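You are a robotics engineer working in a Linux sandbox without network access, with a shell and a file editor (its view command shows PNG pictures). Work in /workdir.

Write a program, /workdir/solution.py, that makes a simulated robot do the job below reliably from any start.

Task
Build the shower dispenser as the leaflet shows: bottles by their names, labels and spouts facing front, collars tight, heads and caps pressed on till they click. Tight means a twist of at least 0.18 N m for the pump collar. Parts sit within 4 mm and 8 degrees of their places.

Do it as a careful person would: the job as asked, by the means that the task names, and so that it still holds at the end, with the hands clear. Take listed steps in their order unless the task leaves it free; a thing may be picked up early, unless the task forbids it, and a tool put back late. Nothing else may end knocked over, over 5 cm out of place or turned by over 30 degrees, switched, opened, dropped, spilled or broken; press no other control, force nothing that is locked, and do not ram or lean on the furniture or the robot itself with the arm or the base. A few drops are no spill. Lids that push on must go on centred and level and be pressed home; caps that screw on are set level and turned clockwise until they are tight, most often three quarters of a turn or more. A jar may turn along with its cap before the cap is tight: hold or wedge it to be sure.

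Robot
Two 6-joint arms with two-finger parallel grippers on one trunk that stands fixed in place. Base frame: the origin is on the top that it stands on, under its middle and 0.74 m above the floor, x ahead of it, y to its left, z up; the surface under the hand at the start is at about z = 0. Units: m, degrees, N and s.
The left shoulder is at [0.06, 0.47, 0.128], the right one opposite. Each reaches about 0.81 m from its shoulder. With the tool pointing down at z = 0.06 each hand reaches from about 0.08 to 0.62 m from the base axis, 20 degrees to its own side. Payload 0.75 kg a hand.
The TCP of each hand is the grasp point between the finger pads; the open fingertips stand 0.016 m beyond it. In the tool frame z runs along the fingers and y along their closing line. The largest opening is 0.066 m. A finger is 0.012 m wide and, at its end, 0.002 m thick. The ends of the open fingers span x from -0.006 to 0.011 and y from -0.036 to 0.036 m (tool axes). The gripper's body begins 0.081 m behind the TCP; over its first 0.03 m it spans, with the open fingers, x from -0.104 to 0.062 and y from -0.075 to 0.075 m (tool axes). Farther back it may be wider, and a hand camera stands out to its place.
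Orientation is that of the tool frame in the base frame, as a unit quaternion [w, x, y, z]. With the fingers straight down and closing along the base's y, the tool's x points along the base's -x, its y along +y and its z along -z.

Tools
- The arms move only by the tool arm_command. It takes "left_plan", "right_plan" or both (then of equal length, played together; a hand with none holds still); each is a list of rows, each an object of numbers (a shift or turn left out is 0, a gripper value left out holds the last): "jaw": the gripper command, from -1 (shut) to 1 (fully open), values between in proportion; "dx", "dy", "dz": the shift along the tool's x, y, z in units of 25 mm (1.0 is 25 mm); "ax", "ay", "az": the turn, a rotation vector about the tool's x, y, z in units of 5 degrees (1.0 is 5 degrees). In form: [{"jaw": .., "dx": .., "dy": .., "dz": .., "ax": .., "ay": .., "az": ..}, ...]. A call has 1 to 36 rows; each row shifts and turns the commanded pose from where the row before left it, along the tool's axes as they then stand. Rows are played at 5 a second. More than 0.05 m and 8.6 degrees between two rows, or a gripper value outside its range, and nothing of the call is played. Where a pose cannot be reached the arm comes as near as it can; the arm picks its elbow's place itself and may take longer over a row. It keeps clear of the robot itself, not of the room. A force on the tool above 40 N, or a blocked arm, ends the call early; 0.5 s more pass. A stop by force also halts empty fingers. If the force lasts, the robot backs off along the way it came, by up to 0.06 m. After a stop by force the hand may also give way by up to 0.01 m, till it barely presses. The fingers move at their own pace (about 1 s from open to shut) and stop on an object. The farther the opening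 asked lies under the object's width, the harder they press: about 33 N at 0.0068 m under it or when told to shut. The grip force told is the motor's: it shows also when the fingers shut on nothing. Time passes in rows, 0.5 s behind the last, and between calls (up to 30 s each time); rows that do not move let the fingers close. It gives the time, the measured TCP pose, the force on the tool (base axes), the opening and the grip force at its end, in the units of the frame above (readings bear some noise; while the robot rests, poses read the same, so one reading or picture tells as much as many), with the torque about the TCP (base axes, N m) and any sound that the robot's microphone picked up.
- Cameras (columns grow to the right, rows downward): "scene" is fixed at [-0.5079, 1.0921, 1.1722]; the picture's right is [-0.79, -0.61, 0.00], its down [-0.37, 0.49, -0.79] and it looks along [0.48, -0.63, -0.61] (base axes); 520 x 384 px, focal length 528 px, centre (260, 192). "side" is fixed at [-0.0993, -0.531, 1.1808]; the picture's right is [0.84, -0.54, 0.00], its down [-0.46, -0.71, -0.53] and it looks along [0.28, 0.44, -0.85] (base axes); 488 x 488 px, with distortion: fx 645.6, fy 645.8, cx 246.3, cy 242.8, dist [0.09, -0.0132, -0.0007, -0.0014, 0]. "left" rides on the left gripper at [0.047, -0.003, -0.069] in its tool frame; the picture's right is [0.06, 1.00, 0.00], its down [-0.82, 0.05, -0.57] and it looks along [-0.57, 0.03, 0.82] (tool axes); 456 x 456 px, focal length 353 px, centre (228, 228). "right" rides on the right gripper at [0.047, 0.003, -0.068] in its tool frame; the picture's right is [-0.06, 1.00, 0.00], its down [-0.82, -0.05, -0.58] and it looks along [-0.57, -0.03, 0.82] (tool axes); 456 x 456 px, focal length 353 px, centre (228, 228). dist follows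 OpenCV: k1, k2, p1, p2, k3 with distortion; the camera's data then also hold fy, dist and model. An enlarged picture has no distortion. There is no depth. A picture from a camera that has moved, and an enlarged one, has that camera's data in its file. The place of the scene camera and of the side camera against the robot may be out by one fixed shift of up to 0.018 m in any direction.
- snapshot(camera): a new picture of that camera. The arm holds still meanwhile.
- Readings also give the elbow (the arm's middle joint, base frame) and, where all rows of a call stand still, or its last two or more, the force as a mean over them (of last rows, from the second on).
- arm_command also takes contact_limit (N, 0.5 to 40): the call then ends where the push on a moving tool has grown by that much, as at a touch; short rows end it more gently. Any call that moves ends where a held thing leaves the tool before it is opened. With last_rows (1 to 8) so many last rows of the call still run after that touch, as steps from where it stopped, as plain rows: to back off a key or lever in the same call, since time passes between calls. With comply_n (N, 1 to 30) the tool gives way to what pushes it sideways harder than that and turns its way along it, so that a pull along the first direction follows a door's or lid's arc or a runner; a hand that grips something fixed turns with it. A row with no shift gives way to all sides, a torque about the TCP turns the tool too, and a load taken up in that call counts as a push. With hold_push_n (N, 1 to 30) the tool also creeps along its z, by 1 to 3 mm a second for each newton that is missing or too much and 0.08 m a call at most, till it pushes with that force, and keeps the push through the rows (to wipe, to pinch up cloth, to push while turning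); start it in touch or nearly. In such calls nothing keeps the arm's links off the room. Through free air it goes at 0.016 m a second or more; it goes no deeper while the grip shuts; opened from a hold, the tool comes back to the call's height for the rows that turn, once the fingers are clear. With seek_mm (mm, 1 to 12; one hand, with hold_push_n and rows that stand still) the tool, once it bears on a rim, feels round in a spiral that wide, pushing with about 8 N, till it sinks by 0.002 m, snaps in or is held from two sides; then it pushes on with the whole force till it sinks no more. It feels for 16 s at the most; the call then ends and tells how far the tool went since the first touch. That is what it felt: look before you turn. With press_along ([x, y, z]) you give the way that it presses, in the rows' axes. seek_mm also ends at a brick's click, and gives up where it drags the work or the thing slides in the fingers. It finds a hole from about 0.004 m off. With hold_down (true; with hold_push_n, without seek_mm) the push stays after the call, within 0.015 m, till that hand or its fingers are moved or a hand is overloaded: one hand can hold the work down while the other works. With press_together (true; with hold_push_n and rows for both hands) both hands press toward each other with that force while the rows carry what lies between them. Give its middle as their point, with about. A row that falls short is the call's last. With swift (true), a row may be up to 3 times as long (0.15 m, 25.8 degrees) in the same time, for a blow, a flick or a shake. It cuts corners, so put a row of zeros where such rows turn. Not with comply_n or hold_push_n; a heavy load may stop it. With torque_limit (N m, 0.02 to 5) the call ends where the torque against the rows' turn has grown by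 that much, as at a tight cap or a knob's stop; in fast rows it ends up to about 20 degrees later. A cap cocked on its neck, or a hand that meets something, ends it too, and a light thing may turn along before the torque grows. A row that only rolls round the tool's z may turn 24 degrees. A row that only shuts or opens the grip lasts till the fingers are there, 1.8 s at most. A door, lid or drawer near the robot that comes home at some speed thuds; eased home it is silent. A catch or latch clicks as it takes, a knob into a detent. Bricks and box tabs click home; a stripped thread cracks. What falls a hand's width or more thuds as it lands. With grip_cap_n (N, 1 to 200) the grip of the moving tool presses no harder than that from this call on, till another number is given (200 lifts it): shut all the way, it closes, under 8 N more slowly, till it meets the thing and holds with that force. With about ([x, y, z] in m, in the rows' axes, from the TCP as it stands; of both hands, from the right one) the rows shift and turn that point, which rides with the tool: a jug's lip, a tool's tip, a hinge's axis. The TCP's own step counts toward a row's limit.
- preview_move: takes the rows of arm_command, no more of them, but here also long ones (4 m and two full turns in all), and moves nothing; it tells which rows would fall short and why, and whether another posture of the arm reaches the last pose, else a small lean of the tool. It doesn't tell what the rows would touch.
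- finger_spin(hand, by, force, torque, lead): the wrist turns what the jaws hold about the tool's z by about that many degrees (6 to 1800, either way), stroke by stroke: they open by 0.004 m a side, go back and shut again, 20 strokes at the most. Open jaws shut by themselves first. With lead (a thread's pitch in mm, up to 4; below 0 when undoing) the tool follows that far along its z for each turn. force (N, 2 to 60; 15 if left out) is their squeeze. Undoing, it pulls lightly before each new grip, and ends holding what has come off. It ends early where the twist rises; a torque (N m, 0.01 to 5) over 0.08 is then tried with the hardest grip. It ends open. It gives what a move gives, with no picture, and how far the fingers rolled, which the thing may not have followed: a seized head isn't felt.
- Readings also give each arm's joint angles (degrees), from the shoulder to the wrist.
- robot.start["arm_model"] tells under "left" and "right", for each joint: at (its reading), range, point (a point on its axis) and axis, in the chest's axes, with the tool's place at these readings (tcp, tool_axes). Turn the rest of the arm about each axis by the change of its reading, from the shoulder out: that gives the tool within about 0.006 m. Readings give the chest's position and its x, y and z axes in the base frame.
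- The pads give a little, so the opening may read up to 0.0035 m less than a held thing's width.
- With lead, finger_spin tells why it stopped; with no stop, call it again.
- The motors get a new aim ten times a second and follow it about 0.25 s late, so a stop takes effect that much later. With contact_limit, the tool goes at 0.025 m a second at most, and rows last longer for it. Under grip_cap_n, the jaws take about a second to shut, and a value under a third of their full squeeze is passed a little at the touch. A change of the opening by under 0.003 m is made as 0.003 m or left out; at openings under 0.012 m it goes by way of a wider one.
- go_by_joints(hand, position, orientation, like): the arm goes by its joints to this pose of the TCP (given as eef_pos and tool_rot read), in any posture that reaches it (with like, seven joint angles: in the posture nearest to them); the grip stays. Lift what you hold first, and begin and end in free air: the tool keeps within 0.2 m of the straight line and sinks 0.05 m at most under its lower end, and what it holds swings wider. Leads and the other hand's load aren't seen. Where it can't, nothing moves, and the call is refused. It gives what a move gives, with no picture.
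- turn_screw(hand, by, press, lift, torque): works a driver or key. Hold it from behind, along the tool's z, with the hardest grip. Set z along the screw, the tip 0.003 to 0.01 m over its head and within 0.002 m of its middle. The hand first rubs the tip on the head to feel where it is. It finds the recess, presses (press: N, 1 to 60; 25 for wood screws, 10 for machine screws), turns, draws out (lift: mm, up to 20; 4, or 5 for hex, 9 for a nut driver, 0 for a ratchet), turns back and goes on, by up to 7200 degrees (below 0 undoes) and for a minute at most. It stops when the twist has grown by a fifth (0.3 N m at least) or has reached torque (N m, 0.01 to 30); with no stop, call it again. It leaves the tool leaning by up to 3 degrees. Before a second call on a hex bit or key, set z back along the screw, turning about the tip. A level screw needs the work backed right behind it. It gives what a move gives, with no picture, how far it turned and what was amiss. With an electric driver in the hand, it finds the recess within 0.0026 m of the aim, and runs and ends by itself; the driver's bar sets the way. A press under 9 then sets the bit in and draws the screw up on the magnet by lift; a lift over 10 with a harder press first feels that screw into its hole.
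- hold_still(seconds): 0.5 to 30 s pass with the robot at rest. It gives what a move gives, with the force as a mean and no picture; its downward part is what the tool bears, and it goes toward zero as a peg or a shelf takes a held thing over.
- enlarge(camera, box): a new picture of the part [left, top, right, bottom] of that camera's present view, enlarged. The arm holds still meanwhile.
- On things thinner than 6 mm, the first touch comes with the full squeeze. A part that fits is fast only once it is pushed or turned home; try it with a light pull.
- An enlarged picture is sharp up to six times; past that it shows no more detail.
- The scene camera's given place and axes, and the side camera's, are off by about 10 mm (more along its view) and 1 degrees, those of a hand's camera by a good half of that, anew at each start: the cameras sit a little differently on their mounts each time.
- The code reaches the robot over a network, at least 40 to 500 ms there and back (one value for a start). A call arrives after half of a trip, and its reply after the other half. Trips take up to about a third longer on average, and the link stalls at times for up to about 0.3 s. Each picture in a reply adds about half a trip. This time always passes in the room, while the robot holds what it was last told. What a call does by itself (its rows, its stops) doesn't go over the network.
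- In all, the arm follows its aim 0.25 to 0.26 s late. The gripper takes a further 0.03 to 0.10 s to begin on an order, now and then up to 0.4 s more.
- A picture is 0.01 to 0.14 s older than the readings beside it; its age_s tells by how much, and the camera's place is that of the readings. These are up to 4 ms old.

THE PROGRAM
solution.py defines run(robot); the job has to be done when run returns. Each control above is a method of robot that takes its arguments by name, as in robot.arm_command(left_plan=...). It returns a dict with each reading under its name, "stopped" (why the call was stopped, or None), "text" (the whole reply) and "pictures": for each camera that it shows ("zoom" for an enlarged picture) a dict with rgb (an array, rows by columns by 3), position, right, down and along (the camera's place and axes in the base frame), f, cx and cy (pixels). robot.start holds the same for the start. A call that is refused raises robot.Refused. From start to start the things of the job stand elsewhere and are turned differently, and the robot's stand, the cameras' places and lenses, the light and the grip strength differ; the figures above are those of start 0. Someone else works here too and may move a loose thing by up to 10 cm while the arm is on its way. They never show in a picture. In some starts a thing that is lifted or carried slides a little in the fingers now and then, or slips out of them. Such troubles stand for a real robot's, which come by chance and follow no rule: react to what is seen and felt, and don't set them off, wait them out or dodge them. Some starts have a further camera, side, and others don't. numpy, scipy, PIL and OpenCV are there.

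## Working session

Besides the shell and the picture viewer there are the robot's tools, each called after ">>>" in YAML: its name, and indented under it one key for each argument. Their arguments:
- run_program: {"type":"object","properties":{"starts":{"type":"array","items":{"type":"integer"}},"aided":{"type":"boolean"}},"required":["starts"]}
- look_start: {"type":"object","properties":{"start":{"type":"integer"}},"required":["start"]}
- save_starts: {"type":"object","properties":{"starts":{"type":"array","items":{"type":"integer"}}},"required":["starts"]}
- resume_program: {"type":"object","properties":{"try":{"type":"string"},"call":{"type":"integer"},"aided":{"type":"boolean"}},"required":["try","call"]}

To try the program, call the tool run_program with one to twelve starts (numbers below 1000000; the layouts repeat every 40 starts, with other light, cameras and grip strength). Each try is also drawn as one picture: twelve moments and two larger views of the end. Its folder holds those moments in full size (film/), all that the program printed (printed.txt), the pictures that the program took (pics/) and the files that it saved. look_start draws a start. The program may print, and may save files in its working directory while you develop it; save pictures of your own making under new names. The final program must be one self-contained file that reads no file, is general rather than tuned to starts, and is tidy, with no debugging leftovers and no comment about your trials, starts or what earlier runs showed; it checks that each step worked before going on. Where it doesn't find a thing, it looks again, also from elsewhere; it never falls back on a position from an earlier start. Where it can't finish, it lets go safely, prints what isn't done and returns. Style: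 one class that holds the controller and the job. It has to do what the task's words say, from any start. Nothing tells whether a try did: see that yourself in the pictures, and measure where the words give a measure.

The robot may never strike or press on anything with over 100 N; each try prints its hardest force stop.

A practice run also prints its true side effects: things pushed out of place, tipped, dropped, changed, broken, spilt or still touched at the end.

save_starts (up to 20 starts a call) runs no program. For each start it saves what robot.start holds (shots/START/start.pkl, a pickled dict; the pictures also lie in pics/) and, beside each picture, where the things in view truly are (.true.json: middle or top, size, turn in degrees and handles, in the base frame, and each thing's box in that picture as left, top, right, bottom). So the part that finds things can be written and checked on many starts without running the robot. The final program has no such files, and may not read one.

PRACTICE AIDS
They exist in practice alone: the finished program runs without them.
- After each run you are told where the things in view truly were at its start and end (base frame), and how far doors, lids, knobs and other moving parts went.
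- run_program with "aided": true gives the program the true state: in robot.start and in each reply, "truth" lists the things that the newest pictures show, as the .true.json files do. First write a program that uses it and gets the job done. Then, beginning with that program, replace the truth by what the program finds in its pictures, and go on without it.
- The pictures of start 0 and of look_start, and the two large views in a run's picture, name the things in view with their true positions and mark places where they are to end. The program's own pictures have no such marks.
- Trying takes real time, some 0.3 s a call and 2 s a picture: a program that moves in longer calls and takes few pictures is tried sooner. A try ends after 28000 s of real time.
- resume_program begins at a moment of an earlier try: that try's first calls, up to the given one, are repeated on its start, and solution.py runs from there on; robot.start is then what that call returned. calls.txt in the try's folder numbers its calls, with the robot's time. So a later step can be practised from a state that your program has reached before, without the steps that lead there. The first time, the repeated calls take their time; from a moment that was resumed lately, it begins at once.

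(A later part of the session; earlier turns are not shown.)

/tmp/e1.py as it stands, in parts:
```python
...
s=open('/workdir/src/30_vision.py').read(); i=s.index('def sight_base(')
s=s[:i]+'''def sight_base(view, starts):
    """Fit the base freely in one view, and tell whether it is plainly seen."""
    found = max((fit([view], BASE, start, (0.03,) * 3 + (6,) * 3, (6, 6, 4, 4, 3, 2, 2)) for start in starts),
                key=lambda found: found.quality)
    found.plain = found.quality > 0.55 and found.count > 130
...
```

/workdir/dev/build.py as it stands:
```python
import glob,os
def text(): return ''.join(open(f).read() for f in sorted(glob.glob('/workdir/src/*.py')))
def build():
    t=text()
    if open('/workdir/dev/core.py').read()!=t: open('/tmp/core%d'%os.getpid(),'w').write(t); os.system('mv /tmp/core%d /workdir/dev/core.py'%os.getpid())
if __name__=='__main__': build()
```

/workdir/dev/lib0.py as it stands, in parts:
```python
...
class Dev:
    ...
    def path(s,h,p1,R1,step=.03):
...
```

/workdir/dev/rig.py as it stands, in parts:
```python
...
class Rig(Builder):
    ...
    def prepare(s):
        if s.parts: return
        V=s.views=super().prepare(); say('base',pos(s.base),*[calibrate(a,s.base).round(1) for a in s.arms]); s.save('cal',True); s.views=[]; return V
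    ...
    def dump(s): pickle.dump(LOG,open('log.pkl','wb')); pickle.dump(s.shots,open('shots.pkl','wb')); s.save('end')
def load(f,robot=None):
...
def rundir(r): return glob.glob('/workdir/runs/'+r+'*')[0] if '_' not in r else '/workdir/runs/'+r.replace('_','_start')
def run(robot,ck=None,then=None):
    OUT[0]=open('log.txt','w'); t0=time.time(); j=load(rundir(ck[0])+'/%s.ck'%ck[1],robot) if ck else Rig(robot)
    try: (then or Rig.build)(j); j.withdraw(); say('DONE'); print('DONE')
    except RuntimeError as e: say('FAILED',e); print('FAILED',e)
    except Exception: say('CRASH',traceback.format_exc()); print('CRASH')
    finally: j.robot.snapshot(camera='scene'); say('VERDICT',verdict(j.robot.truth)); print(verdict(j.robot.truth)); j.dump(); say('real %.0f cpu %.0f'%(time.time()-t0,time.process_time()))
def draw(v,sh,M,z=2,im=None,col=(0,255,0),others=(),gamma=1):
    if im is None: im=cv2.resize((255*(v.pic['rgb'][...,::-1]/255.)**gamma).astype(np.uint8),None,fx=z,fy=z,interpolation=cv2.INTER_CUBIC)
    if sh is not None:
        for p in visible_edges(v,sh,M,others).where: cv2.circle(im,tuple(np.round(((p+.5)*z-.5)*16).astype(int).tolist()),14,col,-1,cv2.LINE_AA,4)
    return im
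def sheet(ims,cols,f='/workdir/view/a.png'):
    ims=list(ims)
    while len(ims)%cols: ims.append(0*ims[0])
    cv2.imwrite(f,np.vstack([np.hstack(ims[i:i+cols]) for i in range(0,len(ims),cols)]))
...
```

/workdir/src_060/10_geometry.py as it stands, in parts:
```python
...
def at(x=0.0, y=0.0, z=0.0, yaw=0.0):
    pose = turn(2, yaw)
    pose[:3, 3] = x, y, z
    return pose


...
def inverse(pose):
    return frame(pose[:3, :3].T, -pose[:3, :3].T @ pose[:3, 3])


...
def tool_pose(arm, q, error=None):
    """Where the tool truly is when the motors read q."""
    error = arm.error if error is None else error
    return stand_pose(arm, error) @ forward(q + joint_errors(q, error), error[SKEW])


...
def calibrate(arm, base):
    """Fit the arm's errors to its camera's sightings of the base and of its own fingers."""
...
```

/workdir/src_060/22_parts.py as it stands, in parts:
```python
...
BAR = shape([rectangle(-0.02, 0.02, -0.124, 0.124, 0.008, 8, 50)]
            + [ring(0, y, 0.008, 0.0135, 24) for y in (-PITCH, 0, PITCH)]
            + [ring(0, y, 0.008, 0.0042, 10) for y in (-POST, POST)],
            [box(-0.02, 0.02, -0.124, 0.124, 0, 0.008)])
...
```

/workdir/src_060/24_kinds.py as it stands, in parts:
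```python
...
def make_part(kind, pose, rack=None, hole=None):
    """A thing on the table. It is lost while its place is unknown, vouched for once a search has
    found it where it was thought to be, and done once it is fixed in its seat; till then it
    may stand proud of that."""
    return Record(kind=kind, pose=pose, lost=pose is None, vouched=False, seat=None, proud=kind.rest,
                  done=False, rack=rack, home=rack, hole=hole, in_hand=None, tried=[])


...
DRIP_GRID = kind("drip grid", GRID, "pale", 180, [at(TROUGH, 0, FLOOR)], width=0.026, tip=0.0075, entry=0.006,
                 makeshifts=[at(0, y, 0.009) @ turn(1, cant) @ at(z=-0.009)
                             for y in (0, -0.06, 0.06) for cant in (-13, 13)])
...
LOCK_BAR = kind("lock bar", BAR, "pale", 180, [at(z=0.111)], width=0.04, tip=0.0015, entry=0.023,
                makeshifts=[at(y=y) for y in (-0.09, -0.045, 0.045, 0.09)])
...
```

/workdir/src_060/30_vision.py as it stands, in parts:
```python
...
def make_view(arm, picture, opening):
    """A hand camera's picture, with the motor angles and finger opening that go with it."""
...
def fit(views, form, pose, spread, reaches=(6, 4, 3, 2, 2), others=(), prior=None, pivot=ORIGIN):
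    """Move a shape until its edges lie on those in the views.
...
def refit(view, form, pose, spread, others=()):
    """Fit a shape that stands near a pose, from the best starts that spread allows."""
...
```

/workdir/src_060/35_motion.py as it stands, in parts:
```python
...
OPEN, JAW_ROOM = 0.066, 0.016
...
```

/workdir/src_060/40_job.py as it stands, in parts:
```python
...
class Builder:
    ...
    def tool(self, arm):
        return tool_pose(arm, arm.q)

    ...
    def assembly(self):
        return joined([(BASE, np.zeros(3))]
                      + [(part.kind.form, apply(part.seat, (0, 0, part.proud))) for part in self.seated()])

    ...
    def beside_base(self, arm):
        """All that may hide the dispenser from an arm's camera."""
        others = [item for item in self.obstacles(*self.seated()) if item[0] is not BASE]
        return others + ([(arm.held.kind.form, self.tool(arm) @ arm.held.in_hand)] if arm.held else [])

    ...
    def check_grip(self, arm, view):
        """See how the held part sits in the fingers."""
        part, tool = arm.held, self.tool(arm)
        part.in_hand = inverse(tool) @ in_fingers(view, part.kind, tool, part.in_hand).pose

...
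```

View /workdir/view/a.png

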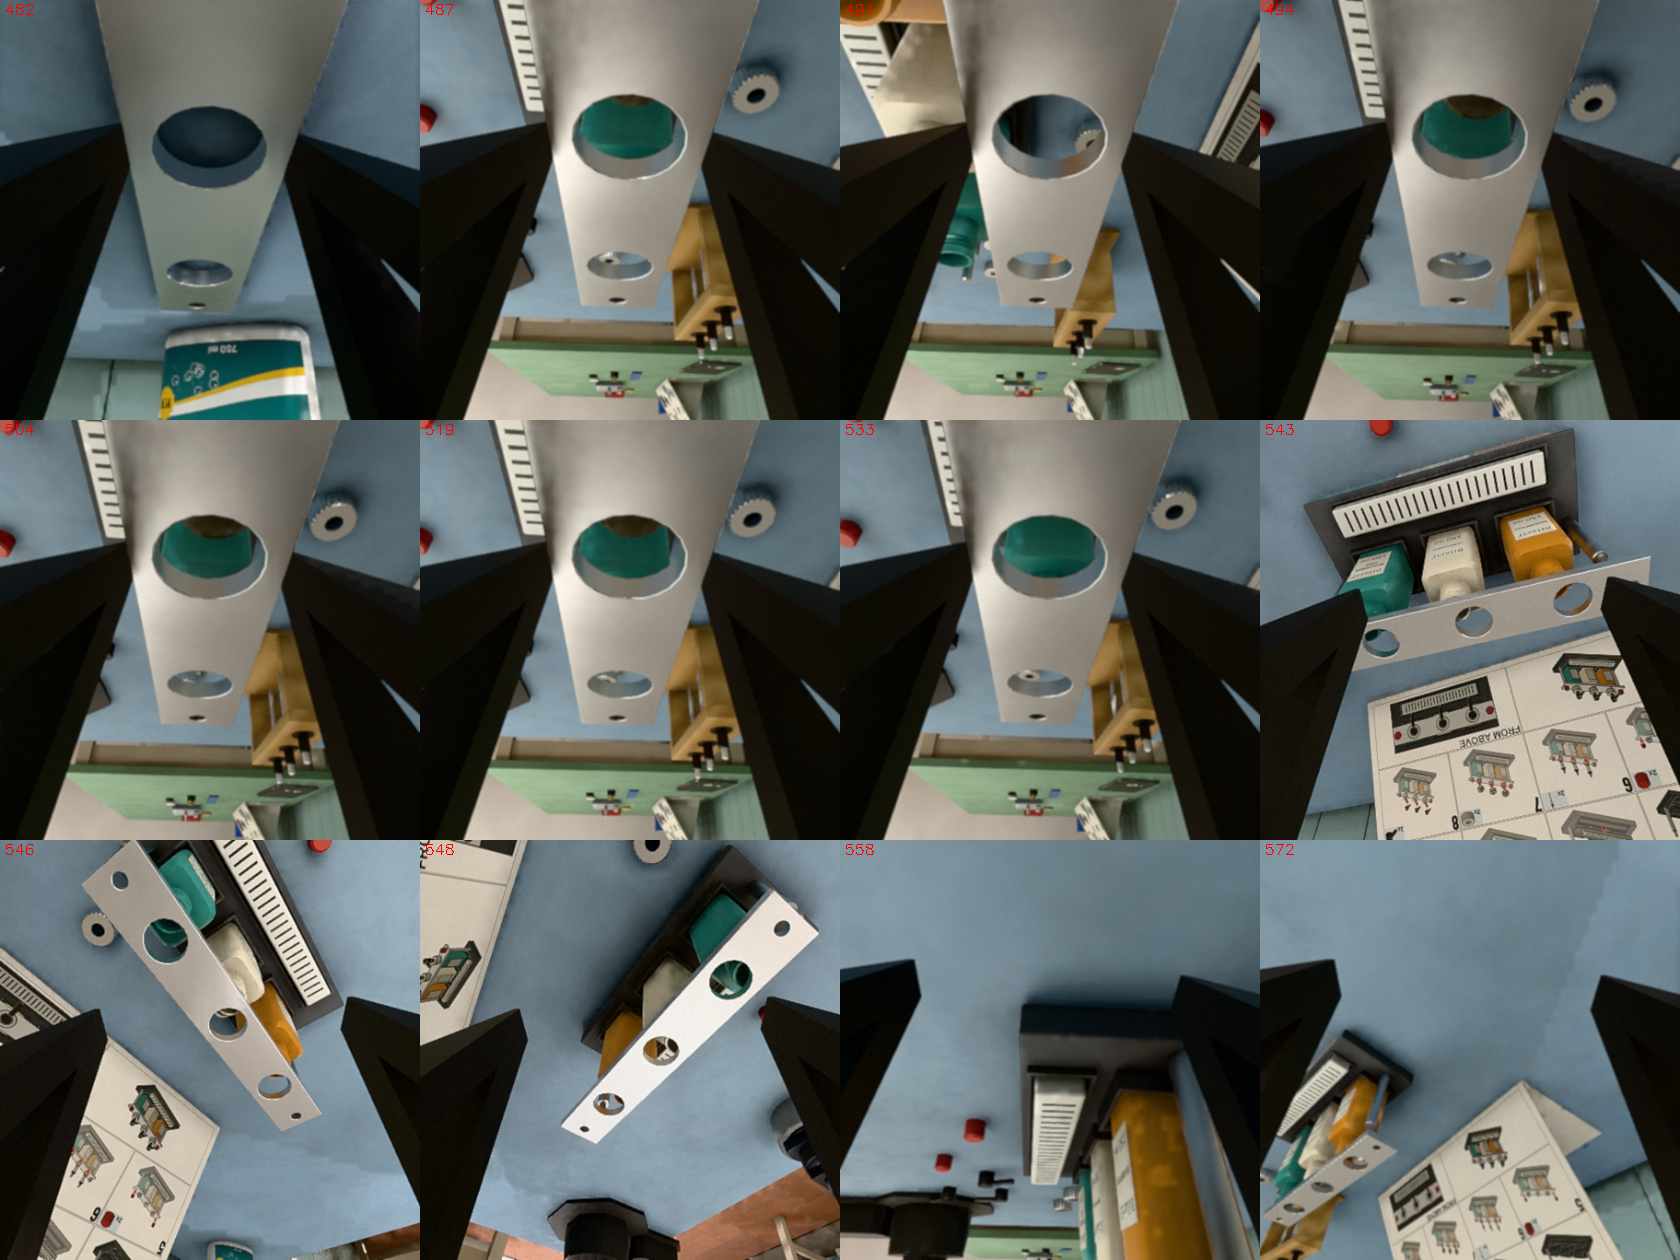

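```bash
cd /workdir/dev && sed -n 120,220p rig.py; ls; cat q6.py; cat ../runs/061_start166/pics/494_left.json; echo
```

```text
        s.tw=['w%.4f'%arm.opening]; r=super().stroke(arm); say('   stroke',*s.tw,'w%.4f'%arm.opening,r); return r
    def save(s,name,views=False):
        d={k:v for k,v in s.__dict__.items() if k not in('robot','views','shots')}; d['views']=[slim(v) for v in s.views if views]; d['n']=s.robot.n
        d['reading']={k:v for k,v in s.reading.items() if k!='pictures'}; pickle.dump(d,open(name+'.ck','wb'))
    def dump(s): pickle.dump(LOG,open('log.pkl','wb')); pickle.dump(s.shots,open('shots.pkl','wb')); s.save('end')
def load(f,robot=None):
    d=pickle.load(open(f,'rb')); s=Rig.__new__(Rig); s.__dict__.update(d); s.shots=[]; s.views=[fat(s,v) for v in d['views']]
    for a in s.arms:
        if not hasattr(a,'table'): a.table=core.usual_colour([fat(s,v) for v in [v for v in pickle.load(open(os.path.dirname(f)+'/cal.ck','rb'))['views'] if v['arm']==a.name][:6]])
    s.fixtures=[(MAST,np.eye(4))]+[(ARM_FOOT,at(*a.shoulder[:2])) for a in s.arms]
    for p in s.parts:
        p.kind=KIND[p.kind.name]
        if hasattr(p,'fast'): p.done=p.fast; p.proud=0
        if p.seat is not None: p.seat=min(p.kind.seats,key=lambda x:apart(x,p.seat))
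    if robot: s.robot=Proxy(robot,d['n']); JOB[0]=s
    return s
def verdict(T):
    """worst deviations from the finished dispenser (relative to the bar)"""
    if not T: return ''
    T=[t for t in T if t['name'] in TRUE]; bar=[t for t in T if t['name']=='lock bar']
    if not bar: return 'no bar'
    y0=(bar[0]['yaw']+180)%180-90; B=at(*bar[0]['centre'][:2],0,y0); bad=[]; worst=[0,0]
    for t in T:
        k=TRUE[t['name']]; c=k.form.bounds.mean(0); d=min(norm(apply(B@x,c)-t['centre']) for x in k.seats)*1e3
        a=max(abs((t['yaw']+90-y0+k.period/2)%k.period-k.period/2)*(k.period>90),t['tilt']); worst=np.maximum(worst,[d,a])
        if d>3.5 or a>6: bad.append('%s %.0fmm %.0fdeg'%(k.name,d,a))
    return '%d seen, worst %.1f mm %.0f deg; '%(len(T),*worst)+('OK' if not bad else 'BAD(%d) '%len(bad)+', '.join(bad[:3]))
def rundir(r): return glob.glob('/workdir/runs/'+r+'*')[0] if '_' not in r else '/workdir/runs/'+r.replace('_','_start')
def run(robot,ck=None,then=None):
    OUT[0]=open('log.txt','w'); t0=time.time(); j=load(rundir(ck[0])+'/%s.ck'%ck[1],robot) if ck else Rig(robot)
    try: (then or Rig.build)(j); j.withdraw(); say('DONE'); print('DONE')
    except RuntimeError as e: say('FAILED',e); print('FAILED',e)
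    except Exception: say('CRASH',traceback.format_exc()); print('CRASH')
    finally: j.robot.snapshot(camera='scene'); say('VERDICT',verdict(j.robot.truth)); print(verdict(j.robot.truth)); j.dump(); say('real %.0f cpu %.0f'%(time.time()-t0,time.process_time()))
def draw(v,sh,M,z=2,im=None,col=(0,255,0),others=(),gamma=1):
    if im is None: im=cv2.resize((255*(v.pic['rgb'][...,::-1]/255.)**gamma).astype(np.uint8),None,fx=z,fy=z,interpolation=cv2.INTER_CUBIC)
    if sh is not None:
        for p in visible_edges(v,sh,M,others).where: cv2.circle(im,tuple(np.round(((p+.5)*z-.5)*16).astype(int).tolist()),14,col,-1,cv2.LINE_AA,4)
    return im
def sheet(ims,cols,f='/workdir/view/a.png'):
    ims=list(ims)
    while len(ims)%cols: ims.append(0*ims[0])
    cv2.imwrite(f,np.vstack([np.hstack(ims[i:i+cols]) for i in range(0,len(ims),cols)]))
def sub(f,*pairs):
    f=glob.glob('/workdir/src/'+f+'*')[0]; s=open(f).read()
    for a,b in zip(pairs[::2],pairs[1::2]):
        assert s.count(a)==1,(s.count(a),a); s=s.replace(a,b)
    open(f,'w').write(s)
def swap(f,a,b,new):
    f=glob.glob('/workdir/src/'+f+'*')[0]; s=open(f).read(); i=s.index(a); j=s.index(b,i+1); open(f,'w').write(s[:i]+new+s[j:])
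S13.pkl
__pycache__
a1.py
a2.py
a3.py
a4.py
a5.py
aid.py
b1.py
b2.py
b3.py
b4.py
b5.py
b6.py
bottles.pkl
build.py
c1.py
c10.py
c11.py
c12.py
c13.py
c14.py
c15.py
c2.py
c3.py
c4.py
c5.py
c6.py
c7.py
c8.py
c9.py
carry.py
ck
collect.py
core.py
d1.py
d2.py
d3.py
d4.py
d5.py
d6.py
e1.py
e10.py
e11.py
e12.py
e13.py
e14.py
e15.py
e16.py
e2.py
e20.py
e3.py
e4.py
e5.py
e6.py
e7.py
e8.py
e9.py
f1.py
f2.py
f3.py
f4.py
g1.py
g2.py
h1.py
k1.py
k2.py
k3.py
leaf.py
lg.sh
lib0.py
lint.py
lq.py
lr.sh
m.py
m1.py
m2.py
mf.py
mk.py
mont.py
off.py
p1.py
p2.py
p3.py
p4.py
p5.py
p6.py
p7.py
p8.py
p9.py
pf.py
post.pkl
pv.py
q1.py
q2.py
q3.py
q4.py
q5.py
q6.py
q7.py
q8.py
q9.py
r1.py
recal.py
rig.py
s1.py
sv.py
t1.py
t2.py
t3.py
t4.py
tc.py
tc2.py
top.py
tr.py
tray8.pkl
tray8b.pkl
truth.py
vis0.py
x.py
x1.py
x44.py
"""q6.py RUN... : take_stock offline on saved surveys"""
from rig import *
_s=core.surest; B={}
def su(v,k,*a):
    r=_s(v,k,*a); B.setdefault(k.name,[]).append(r.sure); return r
core.surest=su
for r in sys.argv[1:]:
  for f in sorted(glob.glob('/workdir/runs/%s*/cal.ck'%r.replace('_','_start'))):
    B.clear(); j=load(f); S=[]; j.scan=lambda: S.append(1) or j.views; j.read_label=lambda *a: None; t=time.time(); Builder.take_stock(j,j.views); T={}
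    for v in j.views:
        for t_ in v.truth or []:
            if t_['name'] in TRUE: T[(t_['name'],*np.round(t_['centre'][:2],2))]=t_
    bad=[]
    for p in j.parts:
        if p.lost: bad.append(p.kind.name+' LOST'); continue
        d=[norm(apply(p.pose,p.kind.form.bounds.mean(0))[:2]-t_['centre'][:2]) for t_ in T.values() if TRUE[t_['name']] is p.kind]
        if d and min(d)>.01: bad.append('%s %.3f'%(p.kind.name,min(d)))
    print(f.split('/')[-2],*['%.2f'%sorted(v)[-min(len(v),len(KIND[k].seats) or 1)] for k,v in B.items()],bad,'%.0fs'%(time.time()-t),'scan'*len(S),flush=True)
{"position": [0.2955, 0.0194, 0.2208], "right": [0.9921, 0.1164, -0.0474], "down": [0.1079, -0.5945, 0.7967], "along": [0.0645, -0.7956, -0.6025], "f": 353.2, "cx": 228.0, "cy": 228.0, "age_s": 0.046}
```

```bash
cd /workdir && sed -n 921,1183p solution.py
```

```text
# ------------------------------------------------------------------ motion

OPEN, JAW_ROOM = 0.066, 0.016
JITTER = np.array([0.06, 0.05, 0.08, 0.2, 0.2, 0.2])  # degrees of change that do not count as a move
# The robot stops solving for its joints once it is near; a shiver of the wrist makes it finish.
SHIVER = [{"az": 0.15}, {"az": -0.3}, {"az": 0.15}]
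REST = [{"dz": 0.0}]
STIFFNESS = np.array([0.72, 4.0, 8.0, 1.0, 1.7, 0.3])  # N m per degree, for each joint


def make_arm(name, start):
    side = 1 if name == "left" else -1
    pose = read_pose(start, name)
    arm = Record(name=name, side=side, shoulder=np.array([0.06, 0.47 * side, 0.128]),
                 mount=inverse(pose) @ camera_frame(start["pictures"][name]), error=0 * ERROR_SPREAD,
                 sightings=[], direction=np.zeros(6), bias=np.zeros(6), opening=OPEN, held=None,
                 parked=False, table=None)
    arm.q = arm.command = backward(at(*-arm.shoulder) @ pose)
    return arm


def lead(q, direction):
    """Degrees by which each joint's command must lead it, against gravity and friction."""
    upper, fore = np.sin(np.radians([q[1] + CRANK, q[1] + q[2]]))
    gravity = np.array([0, -1.0 * (upper + 0.6 * fore), -0.35 * fore, 0, 0, 0])
    return gravity + direction * [0.07, 0.62 + 0.5 * upper, 0.26, 0.03, 0.08, 0.0]


def start_afresh(arm):
    """Take an arm that hangs free to be commanded to where it is."""
    arm.bias, arm.command = np.zeros(6), arm.q + lead(arm.q, arm.direction)


def outlook(arm, inward, radius, height, lean=0.0):
    """Posture with the arm swung inward by so many degrees and the hand looking outward."""
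    swing = -arm.side * inward
    return backward(turn(2, swing) @ hand_pose((radius, 0, height - arm.shoulder[2]), 0, lean))


def straight(arm, start, end):
    """Postures that take the tool along a line."""
    step = untwist(inverse(start) @ end)
    count = 2 + int(norm(step[:3]) / 0.02)
    return [motor_angles(arm, start @ twist(step * t)) for t in np.linspace(0, 1, count)[1:]]


def paced(way, speed):
    """One posture per row along a way, easing in and out."""
    way = np.array(way)
    steps = np.diff(way, axis=0)
    effort = []
    for q, step in zip(way, steps):
        rates = [untwist(inverse(forward(q + t * step)) @ forward(q + (t + 0.01) * step)) * 100
                 for t in (0, 0.5, 1)]
        effort.append(max(max(norm(rate[:3]) * 5 / speed, norm(rate[3:]) / 0.11) for rate in rates))
    marks = np.cumsum([0] + effort)
    count = int(marks[-1]) + 2
    pace = np.r_[0.5, np.ones(count - 2), 0.5]
    return np.array([np.interp(np.cumsum(pace) * marks[-1] / pace.sum(), marks, joint)
                     for joint in way.T]).T


def row(start, end):
    step = untwist(inverse(forward(start)) @ forward(end))
    values = np.r_[step[:3] / 0.025, np.degrees(step[3:]) / 5]
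    return dict(zip(("dx", "dy", "dz", "ax", "ay", "az"), values.tolist()))


def short_rows(start, end):
    """Rows from one posture to another, none of them longer than a row may be."""
    step = untwist(inverse(forward(start)) @ forward(end))
    if norm(step[:3]) < 0.048 and math.degrees(norm(step[3:])) < 8.3:
        return [row(start, end)]
    return short_rows(start, (start + end) / 2) + short_rows((start + end) / 2, end)


def gaze(arm, target, roll, lean, distance, lowest, aim=27):
    """A posture from which the camera sees target, aim degrees off the line of the fingers."""
    toward = bearing(target - arm.shoulder)
    sight = arm.mount[:3, 3] + distance * turn(1, -aim)[:3, 2]
    for more in range(0, 70, 3):
        pose = hand_pose(target, toward + roll, lean + more, toward) @ at(*-sight)
        pose[2, 3] = max(pose[2, 3], lowest)
        if within_reach(motor_angles(arm, pose)):
            return motor_angles(arm, pose)
    return None


# ---------------------------------------------------------------- planning

# Balls (x, y, z, radius in the tool's frame) that amply cover the hand's rail, cameras and wrist.
HAND_BALLS = np.array([*[(x, y, -0.1, 0.026) for x in (-0.012, 0.012) for y in np.linspace(-0.06, 0.06, 7)],
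                       (0.052, 0, -0.08, 0.022), (0.045, 0, -0.105, 0.026), (-0.045, 0, -0.12, 0.031),
                       (-0.08, 0, -0.12, 0.038), (0, 0, -0.15, 0.05), (0, 0, -0.2, 0.046)])
SPARE = 0.007  # by so much the balls are larger than they need be
PADS = np.array([0.0033, 0, 0.0113])  # where the fingers hold a part, in the tool's frame
TIPS = FINGER_TIP.mean(0) * [1, 0, 1]
WOUND_BACK = -155  # the wrist's angle at the start of a stroke


def grasp(kind, heading, lean):
    """The tool's pose in the frame of a part; at heading 0 the fingers close along its x."""
    pads = kind.tip + 0.005 * (math.cos(math.radians(lean)) + abs(math.sin(math.radians(lean))))
    return hand_pose((0, 0, pads), heading + 90, lean) @ at(*-PADS)


def eased(in_hand):
    """A part's pose in the hand, swung back as far as the hand needs to stay clear of the table."""
    lean = bearing([-in_hand[2, 2], in_hand[0, 2]])
    return at(*PADS) @ turn(1, lean - np.clip(lean, -42, 42)) @ at(*-PADS) @ in_hand


def nudged(tool, kind, nudge):
    """A pose of the tool a little to one side; a pump is swung, which moves the far end of its tube."""
    if kind is SOAP_PUMP and nudge[0]:
        return tool @ at(*PADS) @ turn(1, 3000 * nudge[0]) @ at(*-PADS)
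    return at(*tool[:2, :2] @ nudge) @ tool


def poke(arm, point):
    """The most upright pose of the tool that has the tips of the shut fingers on a point."""
    toward = bearing(point - arm.shoulder)
    for lean in range(0, 45, 3):
        pose = hand_pose(point, toward + 90 * arm.side, lean, toward) @ at(*-TIPS)
        if motor_angles(arm, at(z=0.03) @ pose)[2] > 42:
            break
    return pose


def over_top(arm, part):
    """The posture from which a seated part is looked at before it is pressed."""
    return motor_angles(arm, at(z=0.03) @ poke(arm, apply(part.pose, (0, 0, part.kind.form.bounds[1, 2]))))


def on_axis(arm, part, height=0.04):
    """Upright over a collar, with the fingertips so high over its foot and the wrist wound back."""
    point = part.pose[:3, 3] + [0, 0, height + TIPS[2]]
    return np.r_[motor_angles(arm, hand_pose(point, bearing(point - arm.shoulder)))[:5], WOUND_BACK]


def bearing_down(arm, q, force):
    """The posture to aim at for the fingers, held up at q, to press down with a force."""
    return q - np.degrees(jacobian(arm, q, PADS)[2]) * force / STIFFNESS


def arm_balls(arm, q, opening):
    """Balls that cover the forearm, the hand and its fingers, in the room."""
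    balls = [HAND_BALLS]
    for side in (1, -1):
        tip, root = finger_corners(opening, side)
        balls += [np.c_[tip + t * (root - tip), np.zeros(4)] for t in (0, 0.2, 0.45, 0.7, 1)]
        balls += [[(0, side * (opening / 2 + 0.016), z, 0.024)] for z in (-0.05, -0.072)]
    balls = np.vstack(balls)
    balls[:, :3] = apply(tool_pose(arm, q), balls[:, :3])
    elbow = (stand_pose(arm, arm.error) @ elbow_pose(q + arm.error[OFFSETS]))[:3, 3]
    return np.vstack([balls, np.linspace(balls[len(HAND_BALLS) - 1], [*elbow, 0.046], 7)[1:]])


def clearances(obstacles, balls):
    """For each set of balls, its least distance from the obstacles."""
    flat = np.reshape(balls, (-1, 4))
    gaps = np.ones(len(flat))
    for form, pose in obstacles:
        points = apply(inverse(pose), flat[:, :3])
        near = ((points > form.bounds[0] - 0.08) & (points < form.bounds[1] + 0.08)).all(1)
        gaps[near] = np.minimum(gaps[near], distance(form, points[near]) - flat[near, 3])
    return gaps.reshape(len(balls), -1).min(1) if len(balls) else gaps


def holds(arms, kind, pose, lift, obstacles, makeshifts=()):
    """The ways to hold a part that stands at pose and to lift it, the best of each sort.

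    A part that is taken by a hold of one sort can be set down by any other of that sort.
    """
    found = []
    near = [arm for arm in arms if norm(pose[:2, 3] - arm.shoulder[:2]) < 0.75]
    for arm, heading, lean, (variant, change) in itertools.product(
            near, kind.headings, range(-40, 41, 10), enumerate([ORIGIN, *makeshifts])):
        grip = change @ grasp(kind, heading, lean)
        low = motor_angles(arm, pose @ grip)
        if within_reach(low) and within_reach(high := motor_angles(arm, at(z=lift) @ pose @ grip)):
            cost = ((lean / 30) ** 2 + 2 * bool(variant) + 20 * abs(change[1, 3])
                    + max(0, 55 - high[2], low[2] - 140) / 30 + abs(low[3]) / 150
                    + max(0, 35 - low[4]) / 20 + max(0, abs(low[5]) - 130) / 60)
            found.append(Record(arm=arm, heading=heading, lean=lean, grip=grip, q=low, cost=cost,
                                sort=(arm.name, heading % kind.period, lean, variant), allowed=None))
    balls = np.array([arm_balls(hold.arm, hold.q, kind.width + JAW_ROOM) for hold in found])
    for hold, cover, gap in zip(found, balls, clearances(obstacles, balls)):
        cover[:, 3] = (cover[:, 3] - SPARE).clip(0)
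        free = gap > 0.001 or gap > -SPARE and clearances(obstacles, [cover])[0] > 0.001
        hold.cost += (max(0, 0.008 - gap) / 0.004) ** 2 if free else np.inf
    return {hold.sort: hold for hold in sorted(found, key=lambda hold: -hold.cost) if hold.cost < np.inf}


def pairs(first, second):
    """All pairs of holds of one sort with their cost, the cheapest first."""
    return sorted(((first[sort].cost + second[sort].cost, first[sort], second[sort])
                   for sort in first if sort in second), key=lambda pair: pair[0])


def free_spots(arms, kind, obstacles):
    """Poses in which a part could be put down on the table between the arms, the handiest first."""
    yaws = range(0, min(kind.period, 360), 45)
    spots = [at(x, y, 0, yaw) for x in np.arange(0.1, 0.45, 0.04) for y in np.arange(-0.32, 0.33, 0.04)
             for yaw in yaws]
    body = filling(kind.form, 0.008)
    gaps = clearances(obstacles, [np.c_[apply(spot, body), np.zeros(len(body))] for spot in spots])
    ranks = [max(norm(spot[:2, 3] - arm.shoulder[:2]) for arm in arms) - 2 * min(gap, 0.06)
             for spot, gap in zip(spots, gaps)]
    return [spots[i] for i in np.argsort(ranks) if gaps[i] > 0.025]


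def gaps_along(arm, postures, obstacles):
    """For each posture, the least distance of the arm and its load from the obstacles."""
    return clearances(obstacles, [
        np.vstack([arm_balls(arm, q, arm.opening), np.pad(apply(tool_pose(arm, q), load(arm)), [(0, 0), (0, 1)])])
        for q in postures])


def load(arm):
    """Points that cover what an arm holds, in the tool's frame."""
    if not arm.held:
        return np.zeros((0, 3))
    spans = [np.linspace(low, high, 2 + int((high - low) / 0.012)) for low, high in arm.held.kind.form.bounds.T]
    return apply(arm.held.in_hand, np.reshape(np.meshgrid(*spans), (3, -1)).T)


def raised(arm, q, height):
    """Postures that take the tool up to a height: straight, but drawn in where the arm is too short."""
    tool, way = tool_pose(arm, q), []
    rise = max(height - tool[2, 3], 0)
    wrist = apply(tool, (0, 0, -HAND)) - stand_pose(arm, arm.error)[:3, 3]
    span = max(norm(wrist), UPPER_ARM + FOREARM - 0.016)
    for z in np.linspace(0, rise, 2 + int(rise / 0.02))[1:]:
        spare = math.sqrt(max(span**2 - (wrist[2] + z) ** 2, 0)) / norm(wrist[:2]) - 1
        way.append(motor_angles(arm, at(*wrist[:2] * min(spare, 0), z) @ tool).clip(LOWEST, HIGHEST))
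    return way


def routes(arm, goal, obstacles):
    """Ways from the arm's posture to another (up, across and down), the clearest and lowest first."""
    hang = load(arm)[:, 2].max(initial=TIPS[2])
    across = apart(tool_pose(arm, arm.q), tool_pose(arm, goal)) + 0.002 * abs(goal - arm.q)[3:].max()
    scored = []
    for height, tuck in itertools.product((0, 0.14, 0.2, 0.25, 0.3), (0, 0.5)):
        if height or across < 0.06:
            up, down = raised(arm, arm.q, height + hang), raised(arm, goal, height + hang)[::-1]
            middle = (up[-1] + down[0]) / 2
            middle[[1, 2, 4]] += tuck * (outlook(arm, 0, 0.25, min(height + hang, 0.32)) - middle)[[1, 2, 4]]
            way = [*up, middle, *down, goal]
            steps = [*up, *np.linspace(up[-1], middle, 12), *np.linspace(middle, down[0], 12), *down]
            gaps = gaps_along(arm, steps, obstacles)
            risk = ((0.03 - gaps[len(up):-len(down)]).clip(0) / 0.01) ** 2
            scored.append((risk.max() + 10 * (gaps.min() < 0.002) + 3 * height + tuck, way))
    scored.sort(key=lambda item: item[0])
    return [way for cost, way in scored if cost < scored[0][0] + 4]


# --------------------------------------------------------------------- job

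THREAD_PITCH, TIGHT = 0.003, 0.19  # m per turn; N m over the twist of free running
NUDGES = np.array([(0.0015, 0), (0, 0.0015), (0.003, 0)])  # along the tool's x and y, to find a seat
```

```bash
cd /workdir/dev && cat > rp.py <<'EOF'
"""offline replay of the survey of a plain run: job = survey_of('061_166'); job.pic(n, opening)"""
from rig import *
import json
from PIL import Image
def picture(f):
    d=json.load(open(f[:-4]+'.json')); d['rgb']=np.array(Image.open(f).convert('RGB')); return d
class Replay(Builder):
    def __init__(s,run):
        s.dir=rundir(run)+'/pics/'; s.files=[f for f in sorted(glob.glob(s.dir+'*.png'),key=lambda f:int(os.path.basename(f).split('_')[0])) if '/000_' not in f]
        st=pickle.load(open('/workdir/shots/%s/start.pkl'%run.split('_')[1],'rb'))
        super().__init__(Record(start=st,Refused=KeyError))
    def park(s,arm): pass
    def look_from(s,arm,P): return [s.view(s.files.pop(0),OPEN) for q in P if q is not None]
    def view(s,f,opening):
        arm=s.arms['right' in os.path.basename(f)]; p=picture(f); v=make_view(arm,p,opening); v.pic=p; return v
    def pic(s,n,opening=OPEN): return s.view(glob.glob(s.dir+'%03d_*.png'%n)[0],opening)
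def survey_of(run):
    f='/tmp/rp_%s.pkl'%run; j=Replay(run)
    if os.path.exists(f): j.arms,j.base=pickle.load(open(f,'rb'))
    else: j.prepare(); pickle.dump((j.arms,j.base),open(f,'wb'))
    return j
EOF
ls /workdir/shots | tr '\n' ' '
```

```text
0 1 10 11 12 13 14 15 16 17 18 19 2 20 21 22 23 24 25 26 27 28 29 3 30 31 32 33 34 35 36 37 38 39 4 5 6 7 8 9 
```

>>> save_starts:
  starts: [166]

```text
shots/166: start.pkl, pics/000_scene.true.json, pics/000_right.true.json, pics/000_left.true.json, pics/000_side.true.json
```

```bash
cd /workdir/dev && cat > u1.py <<'EOF'
from rp import *
j=survey_of('061_166'); print(pos(j.base),[calibrate(a,j.base).round(1) for a in j.arms])
for k in [DRIP_GRID,*BOTTLES]:
    p=make_part(k,j.base@k.seats[0]); p.seat=k.seats[0]; p.done=True; p.proud=0; j.parts.append(p)
arm=j.arms[0]; ims=[]
v=j.pic(482,.039); T=tool_pose(arm,v.q); print('pick tool',pos(T),v.q.round())
true=at(.393,.443,0,91)
r=refit(v,BAR,true,(.004,.004,.001,.3,.3,2)); print('bar',pos(r.pose),r.quality)
bar=make_part(LOCK_BAR,r.pose); bar.in_hand=inverse(T)@r.pose; arm.held=bar; j.parts.append(bar); ims.append(draw(v,BAR,r.pose,1))
for n in (487,491,494,504,519,533):
    v=j.pic(n,.039); arm.q=v.q; T=j.tool(arm); o=bar.in_hand; j.check_grip(arm,v); P=T@bar.in_hand
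    f=fit([v],j.assembly(),j.base,(0.0015,0.0015,0.0007,0.15,0.15,0.5),(8,6,4,3,3),j.beside_base(arm))
    print(n,'q',v.q.round(),'bar %.4f %.4f %.4f'%tuple(P[:3,3]),pos(P),err(bar.in_hand,o),'base',err(f.pose,j.base),'q%.2f n%d'%(f.quality,f.count))
    im=draw(v,BAR,P,1); ims.append(draw(v,j.assembly(),f.pose,1,im,(0,0,255),j.beside_base(arm)))
sheet(ims,4)
EOF
python3 u1.py
```

```text
(0.303 -0.050 0.000 y0 t0) [array([1.5, 1.2, 1.2, 0.9, 1. , 0.8, 0.6, 1.1, 1.4]), array([1. , 0.5, 0.5, 0.6, 0.4, 0.7, 0.5, 1.3, 0.7])]
pick tool (0.458 0.484 0.020 y-179 t160) [  2.  11. 122.  -1.  28.  -1.]
bar (0.398 0.443 -0.000 y91 t0) 0.7891235628298351
487 q [-62.  34.  52. -10.  78.  26.] bar 0.2631 0.0067 0.1537 (0.263 0.007 0.154 y-0 t0) [-0.4  1.3  0.6  0.  -0.6 -0. ] base [-0.1  0.2  0.5 -0.1 -0.  -0.3] q0.14 n275
491 q [-54.  30.  60. -12.  76.  35.] bar 0.3129 0.0571 0.1524 (0.313 0.057 0.152 y0 t1) [-0.5  0.1 -0.1  0.  -0.5 -0. ] base [ 1.5 -0.5 -0.  -0.   0.  -0.7] q0.31 n137
494 q [-62.  34.  54.  -9.  77.  25.] bar 0.2611 0.0085 0.1523 (0.261 0.008 0.152 y1 t1) [-0.3  0.1  0.   0.  -0.2 -0.1] base [-0.5 -0.8  0.4  0.  -0.  -0.1] q0.18 n277
504 q [-62.  34.  53.  -9.  77.  26.] bar 0.2617 0.0082 0.1522 (0.262 0.008 0.152 y1 t1) [-0.5 -0.1 -0.1  0.  -0.2 -0.3] base [-0.3 -1.2 -0.3  0.1  0.  -0. ] q0.17 n281
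519 q [-62.  33.  55.  -9.  76.  26.] bar 0.2627 0.0073 0.1516 (0.263 0.007 0.152 y1 t2) [-0.5 -0.2 -0.1  0.  -0.3 -0.2] base [ 0.  -2.2  0.4  0.1 -0.  -0.2] q0.15 n268
533 q [-62.  34.  52. -10.  79.  26.] bar 0.2615 0.0062 0.1627 (0.261 0.006 0.163 y1 t2) [-0.8 -0.  -0.1  0.  -0.5 -0.3] base [-0.5 -0.6  0.3  0.  -0.  -0.1] q0.14 n281
```

View /workdir/view/a.png

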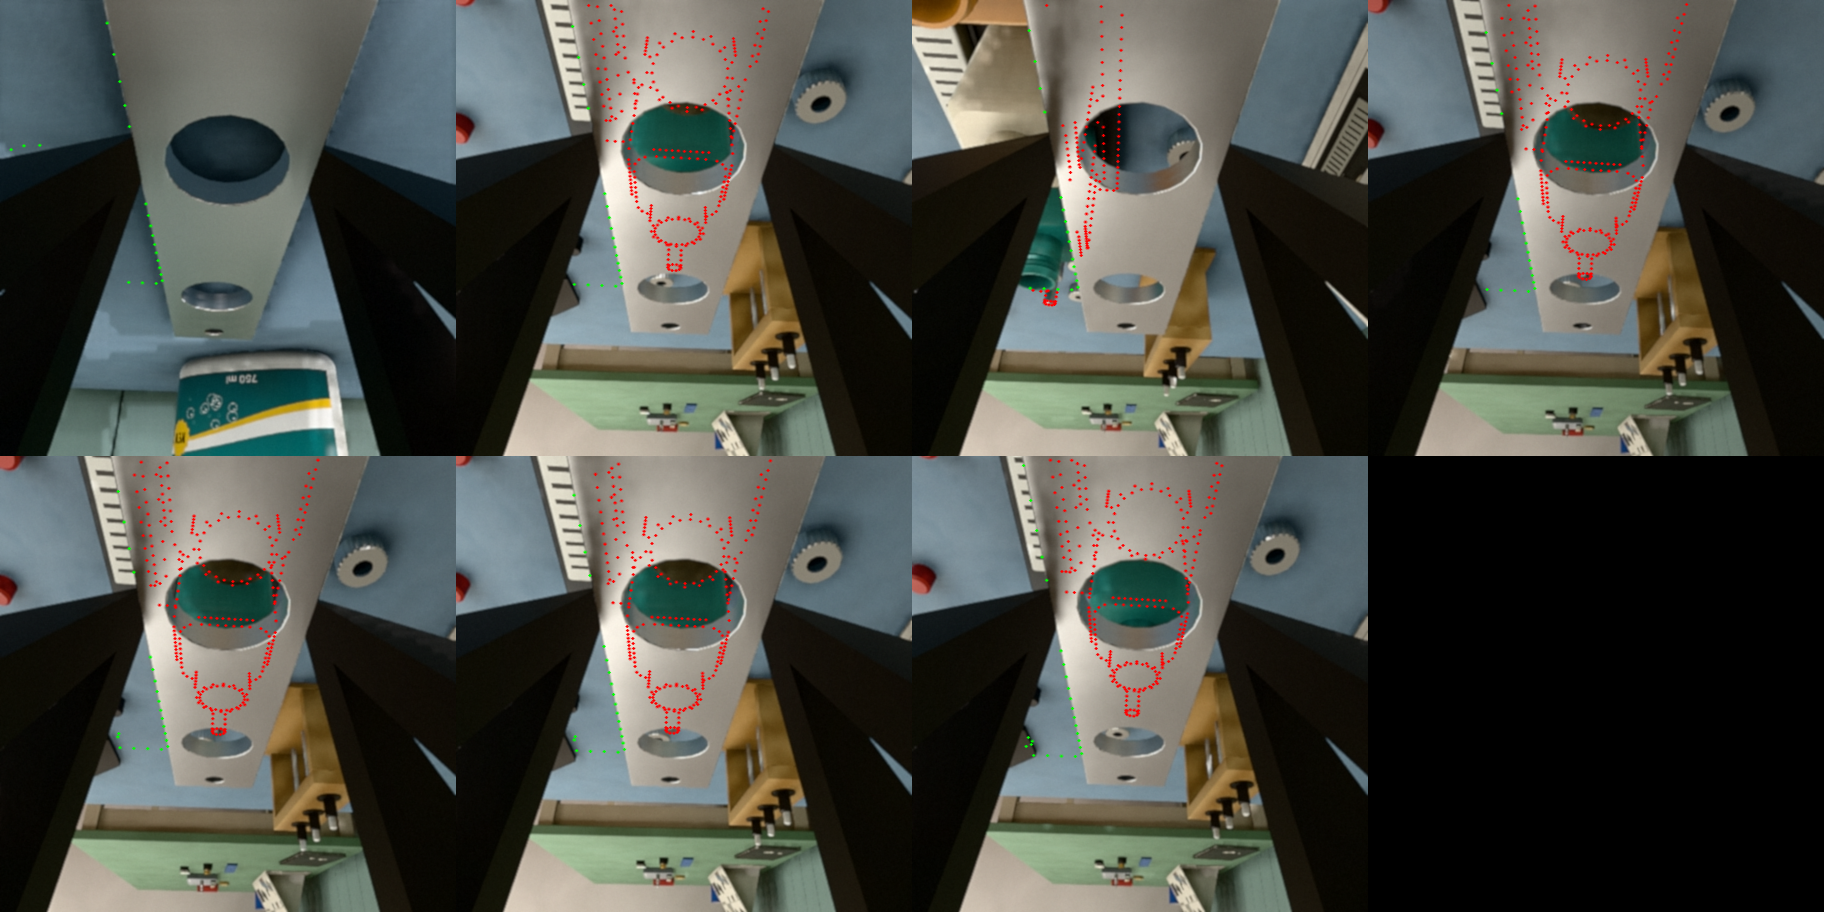

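```bash
cd /workdir/dev && sed -i 's/^true=at(.393,.443,0,91)/true=at(*apply(T,PADS)[:2],0,91)/' u1.py && sed -i 's/r=refit(v,BAR,true,(.004,.004,.001,.3,.3,2))/r=refit(v,BAR,true,(.006,.006,.001,.3,.3,2))/' u1.py && python3 u1.py
```

```text
(0.303 -0.050 0.000 y0 t0) [array([1.5, 1.2, 1.2, 0.9, 1. , 0.8, 0.6, 1.1, 1.4]), array([1. , 0.5, 0.5, 0.6, 0.4, 0.7, 0.5, 1.3, 0.7])]
pick tool (0.458 0.484 0.020 y-179 t160) [  2.  11. 122.  -1.  28.  -1.]
bar (0.459 0.484 -0.000 y91 t0) 0.9163464672863484
487 q [-62.  34.  52. -10.  78.  26.] bar 0.3016 -0.0545 0.1502 (0.302 -0.055 0.150 y-0 t0) [ 1.2  0.1  3.7 -0.  -0.6  0.1] base [-0.4 -1.1  0.2 -0.  -0.   0.1] q0.88 n42
491 q [-54.  30.  60. -12.  76.  35.] bar 0.3516 -0.0035 0.1487 (0.352 -0.004 0.149 y0 t1) [-0.1 -0.1  0.2  0.  -0.2 -0.1] base [-0.9 -1.5 -0.3  0.2 -0.3  0.4] q0.57 n152
494 q [-62.  34.  54.  -9.  77.  25.] bar 0.3004 -0.0514 0.1481 (0.300 -0.051 0.148 y1 t0) [ 0.   0.1 -0.2 -0.   0.2  0. ] base [-0.4 -1.   0.2 -0.   0.   0. ] q0.85 n41
504 q [-62.  34.  53.  -9.  77.  26.] bar 0.3007 -0.0515 0.1478 (0.301 -0.052 0.148 y0 t1) [ 0.   0.  -0.   0.   0.6  0. ] base [-0.5 -0.9  0.2 -0.  -0.   0. ] q0.85 n41
519 q [-62.  33.  55.  -9.  76.  26.] bar 0.3019 -0.0520 0.1479 (0.302 -0.052 0.148 y0 t1) [ 0.  -0.  -0.1 -0.   0.  -0. ] base [-0.3 -1.2  0.2 -0.  -0.   0. ] q0.86 n43
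533 q [-62.  34.  52. -10.  79.  26.] bar 0.3004 -0.0525 0.1580 (0.300 -0.053 0.158 y-0 t1) [ 0.   0.   0.1 -0.   0.3  0.1] base [-0.4 -1.1  0.2 -0.   0.   0. ] q0.86 n37
```

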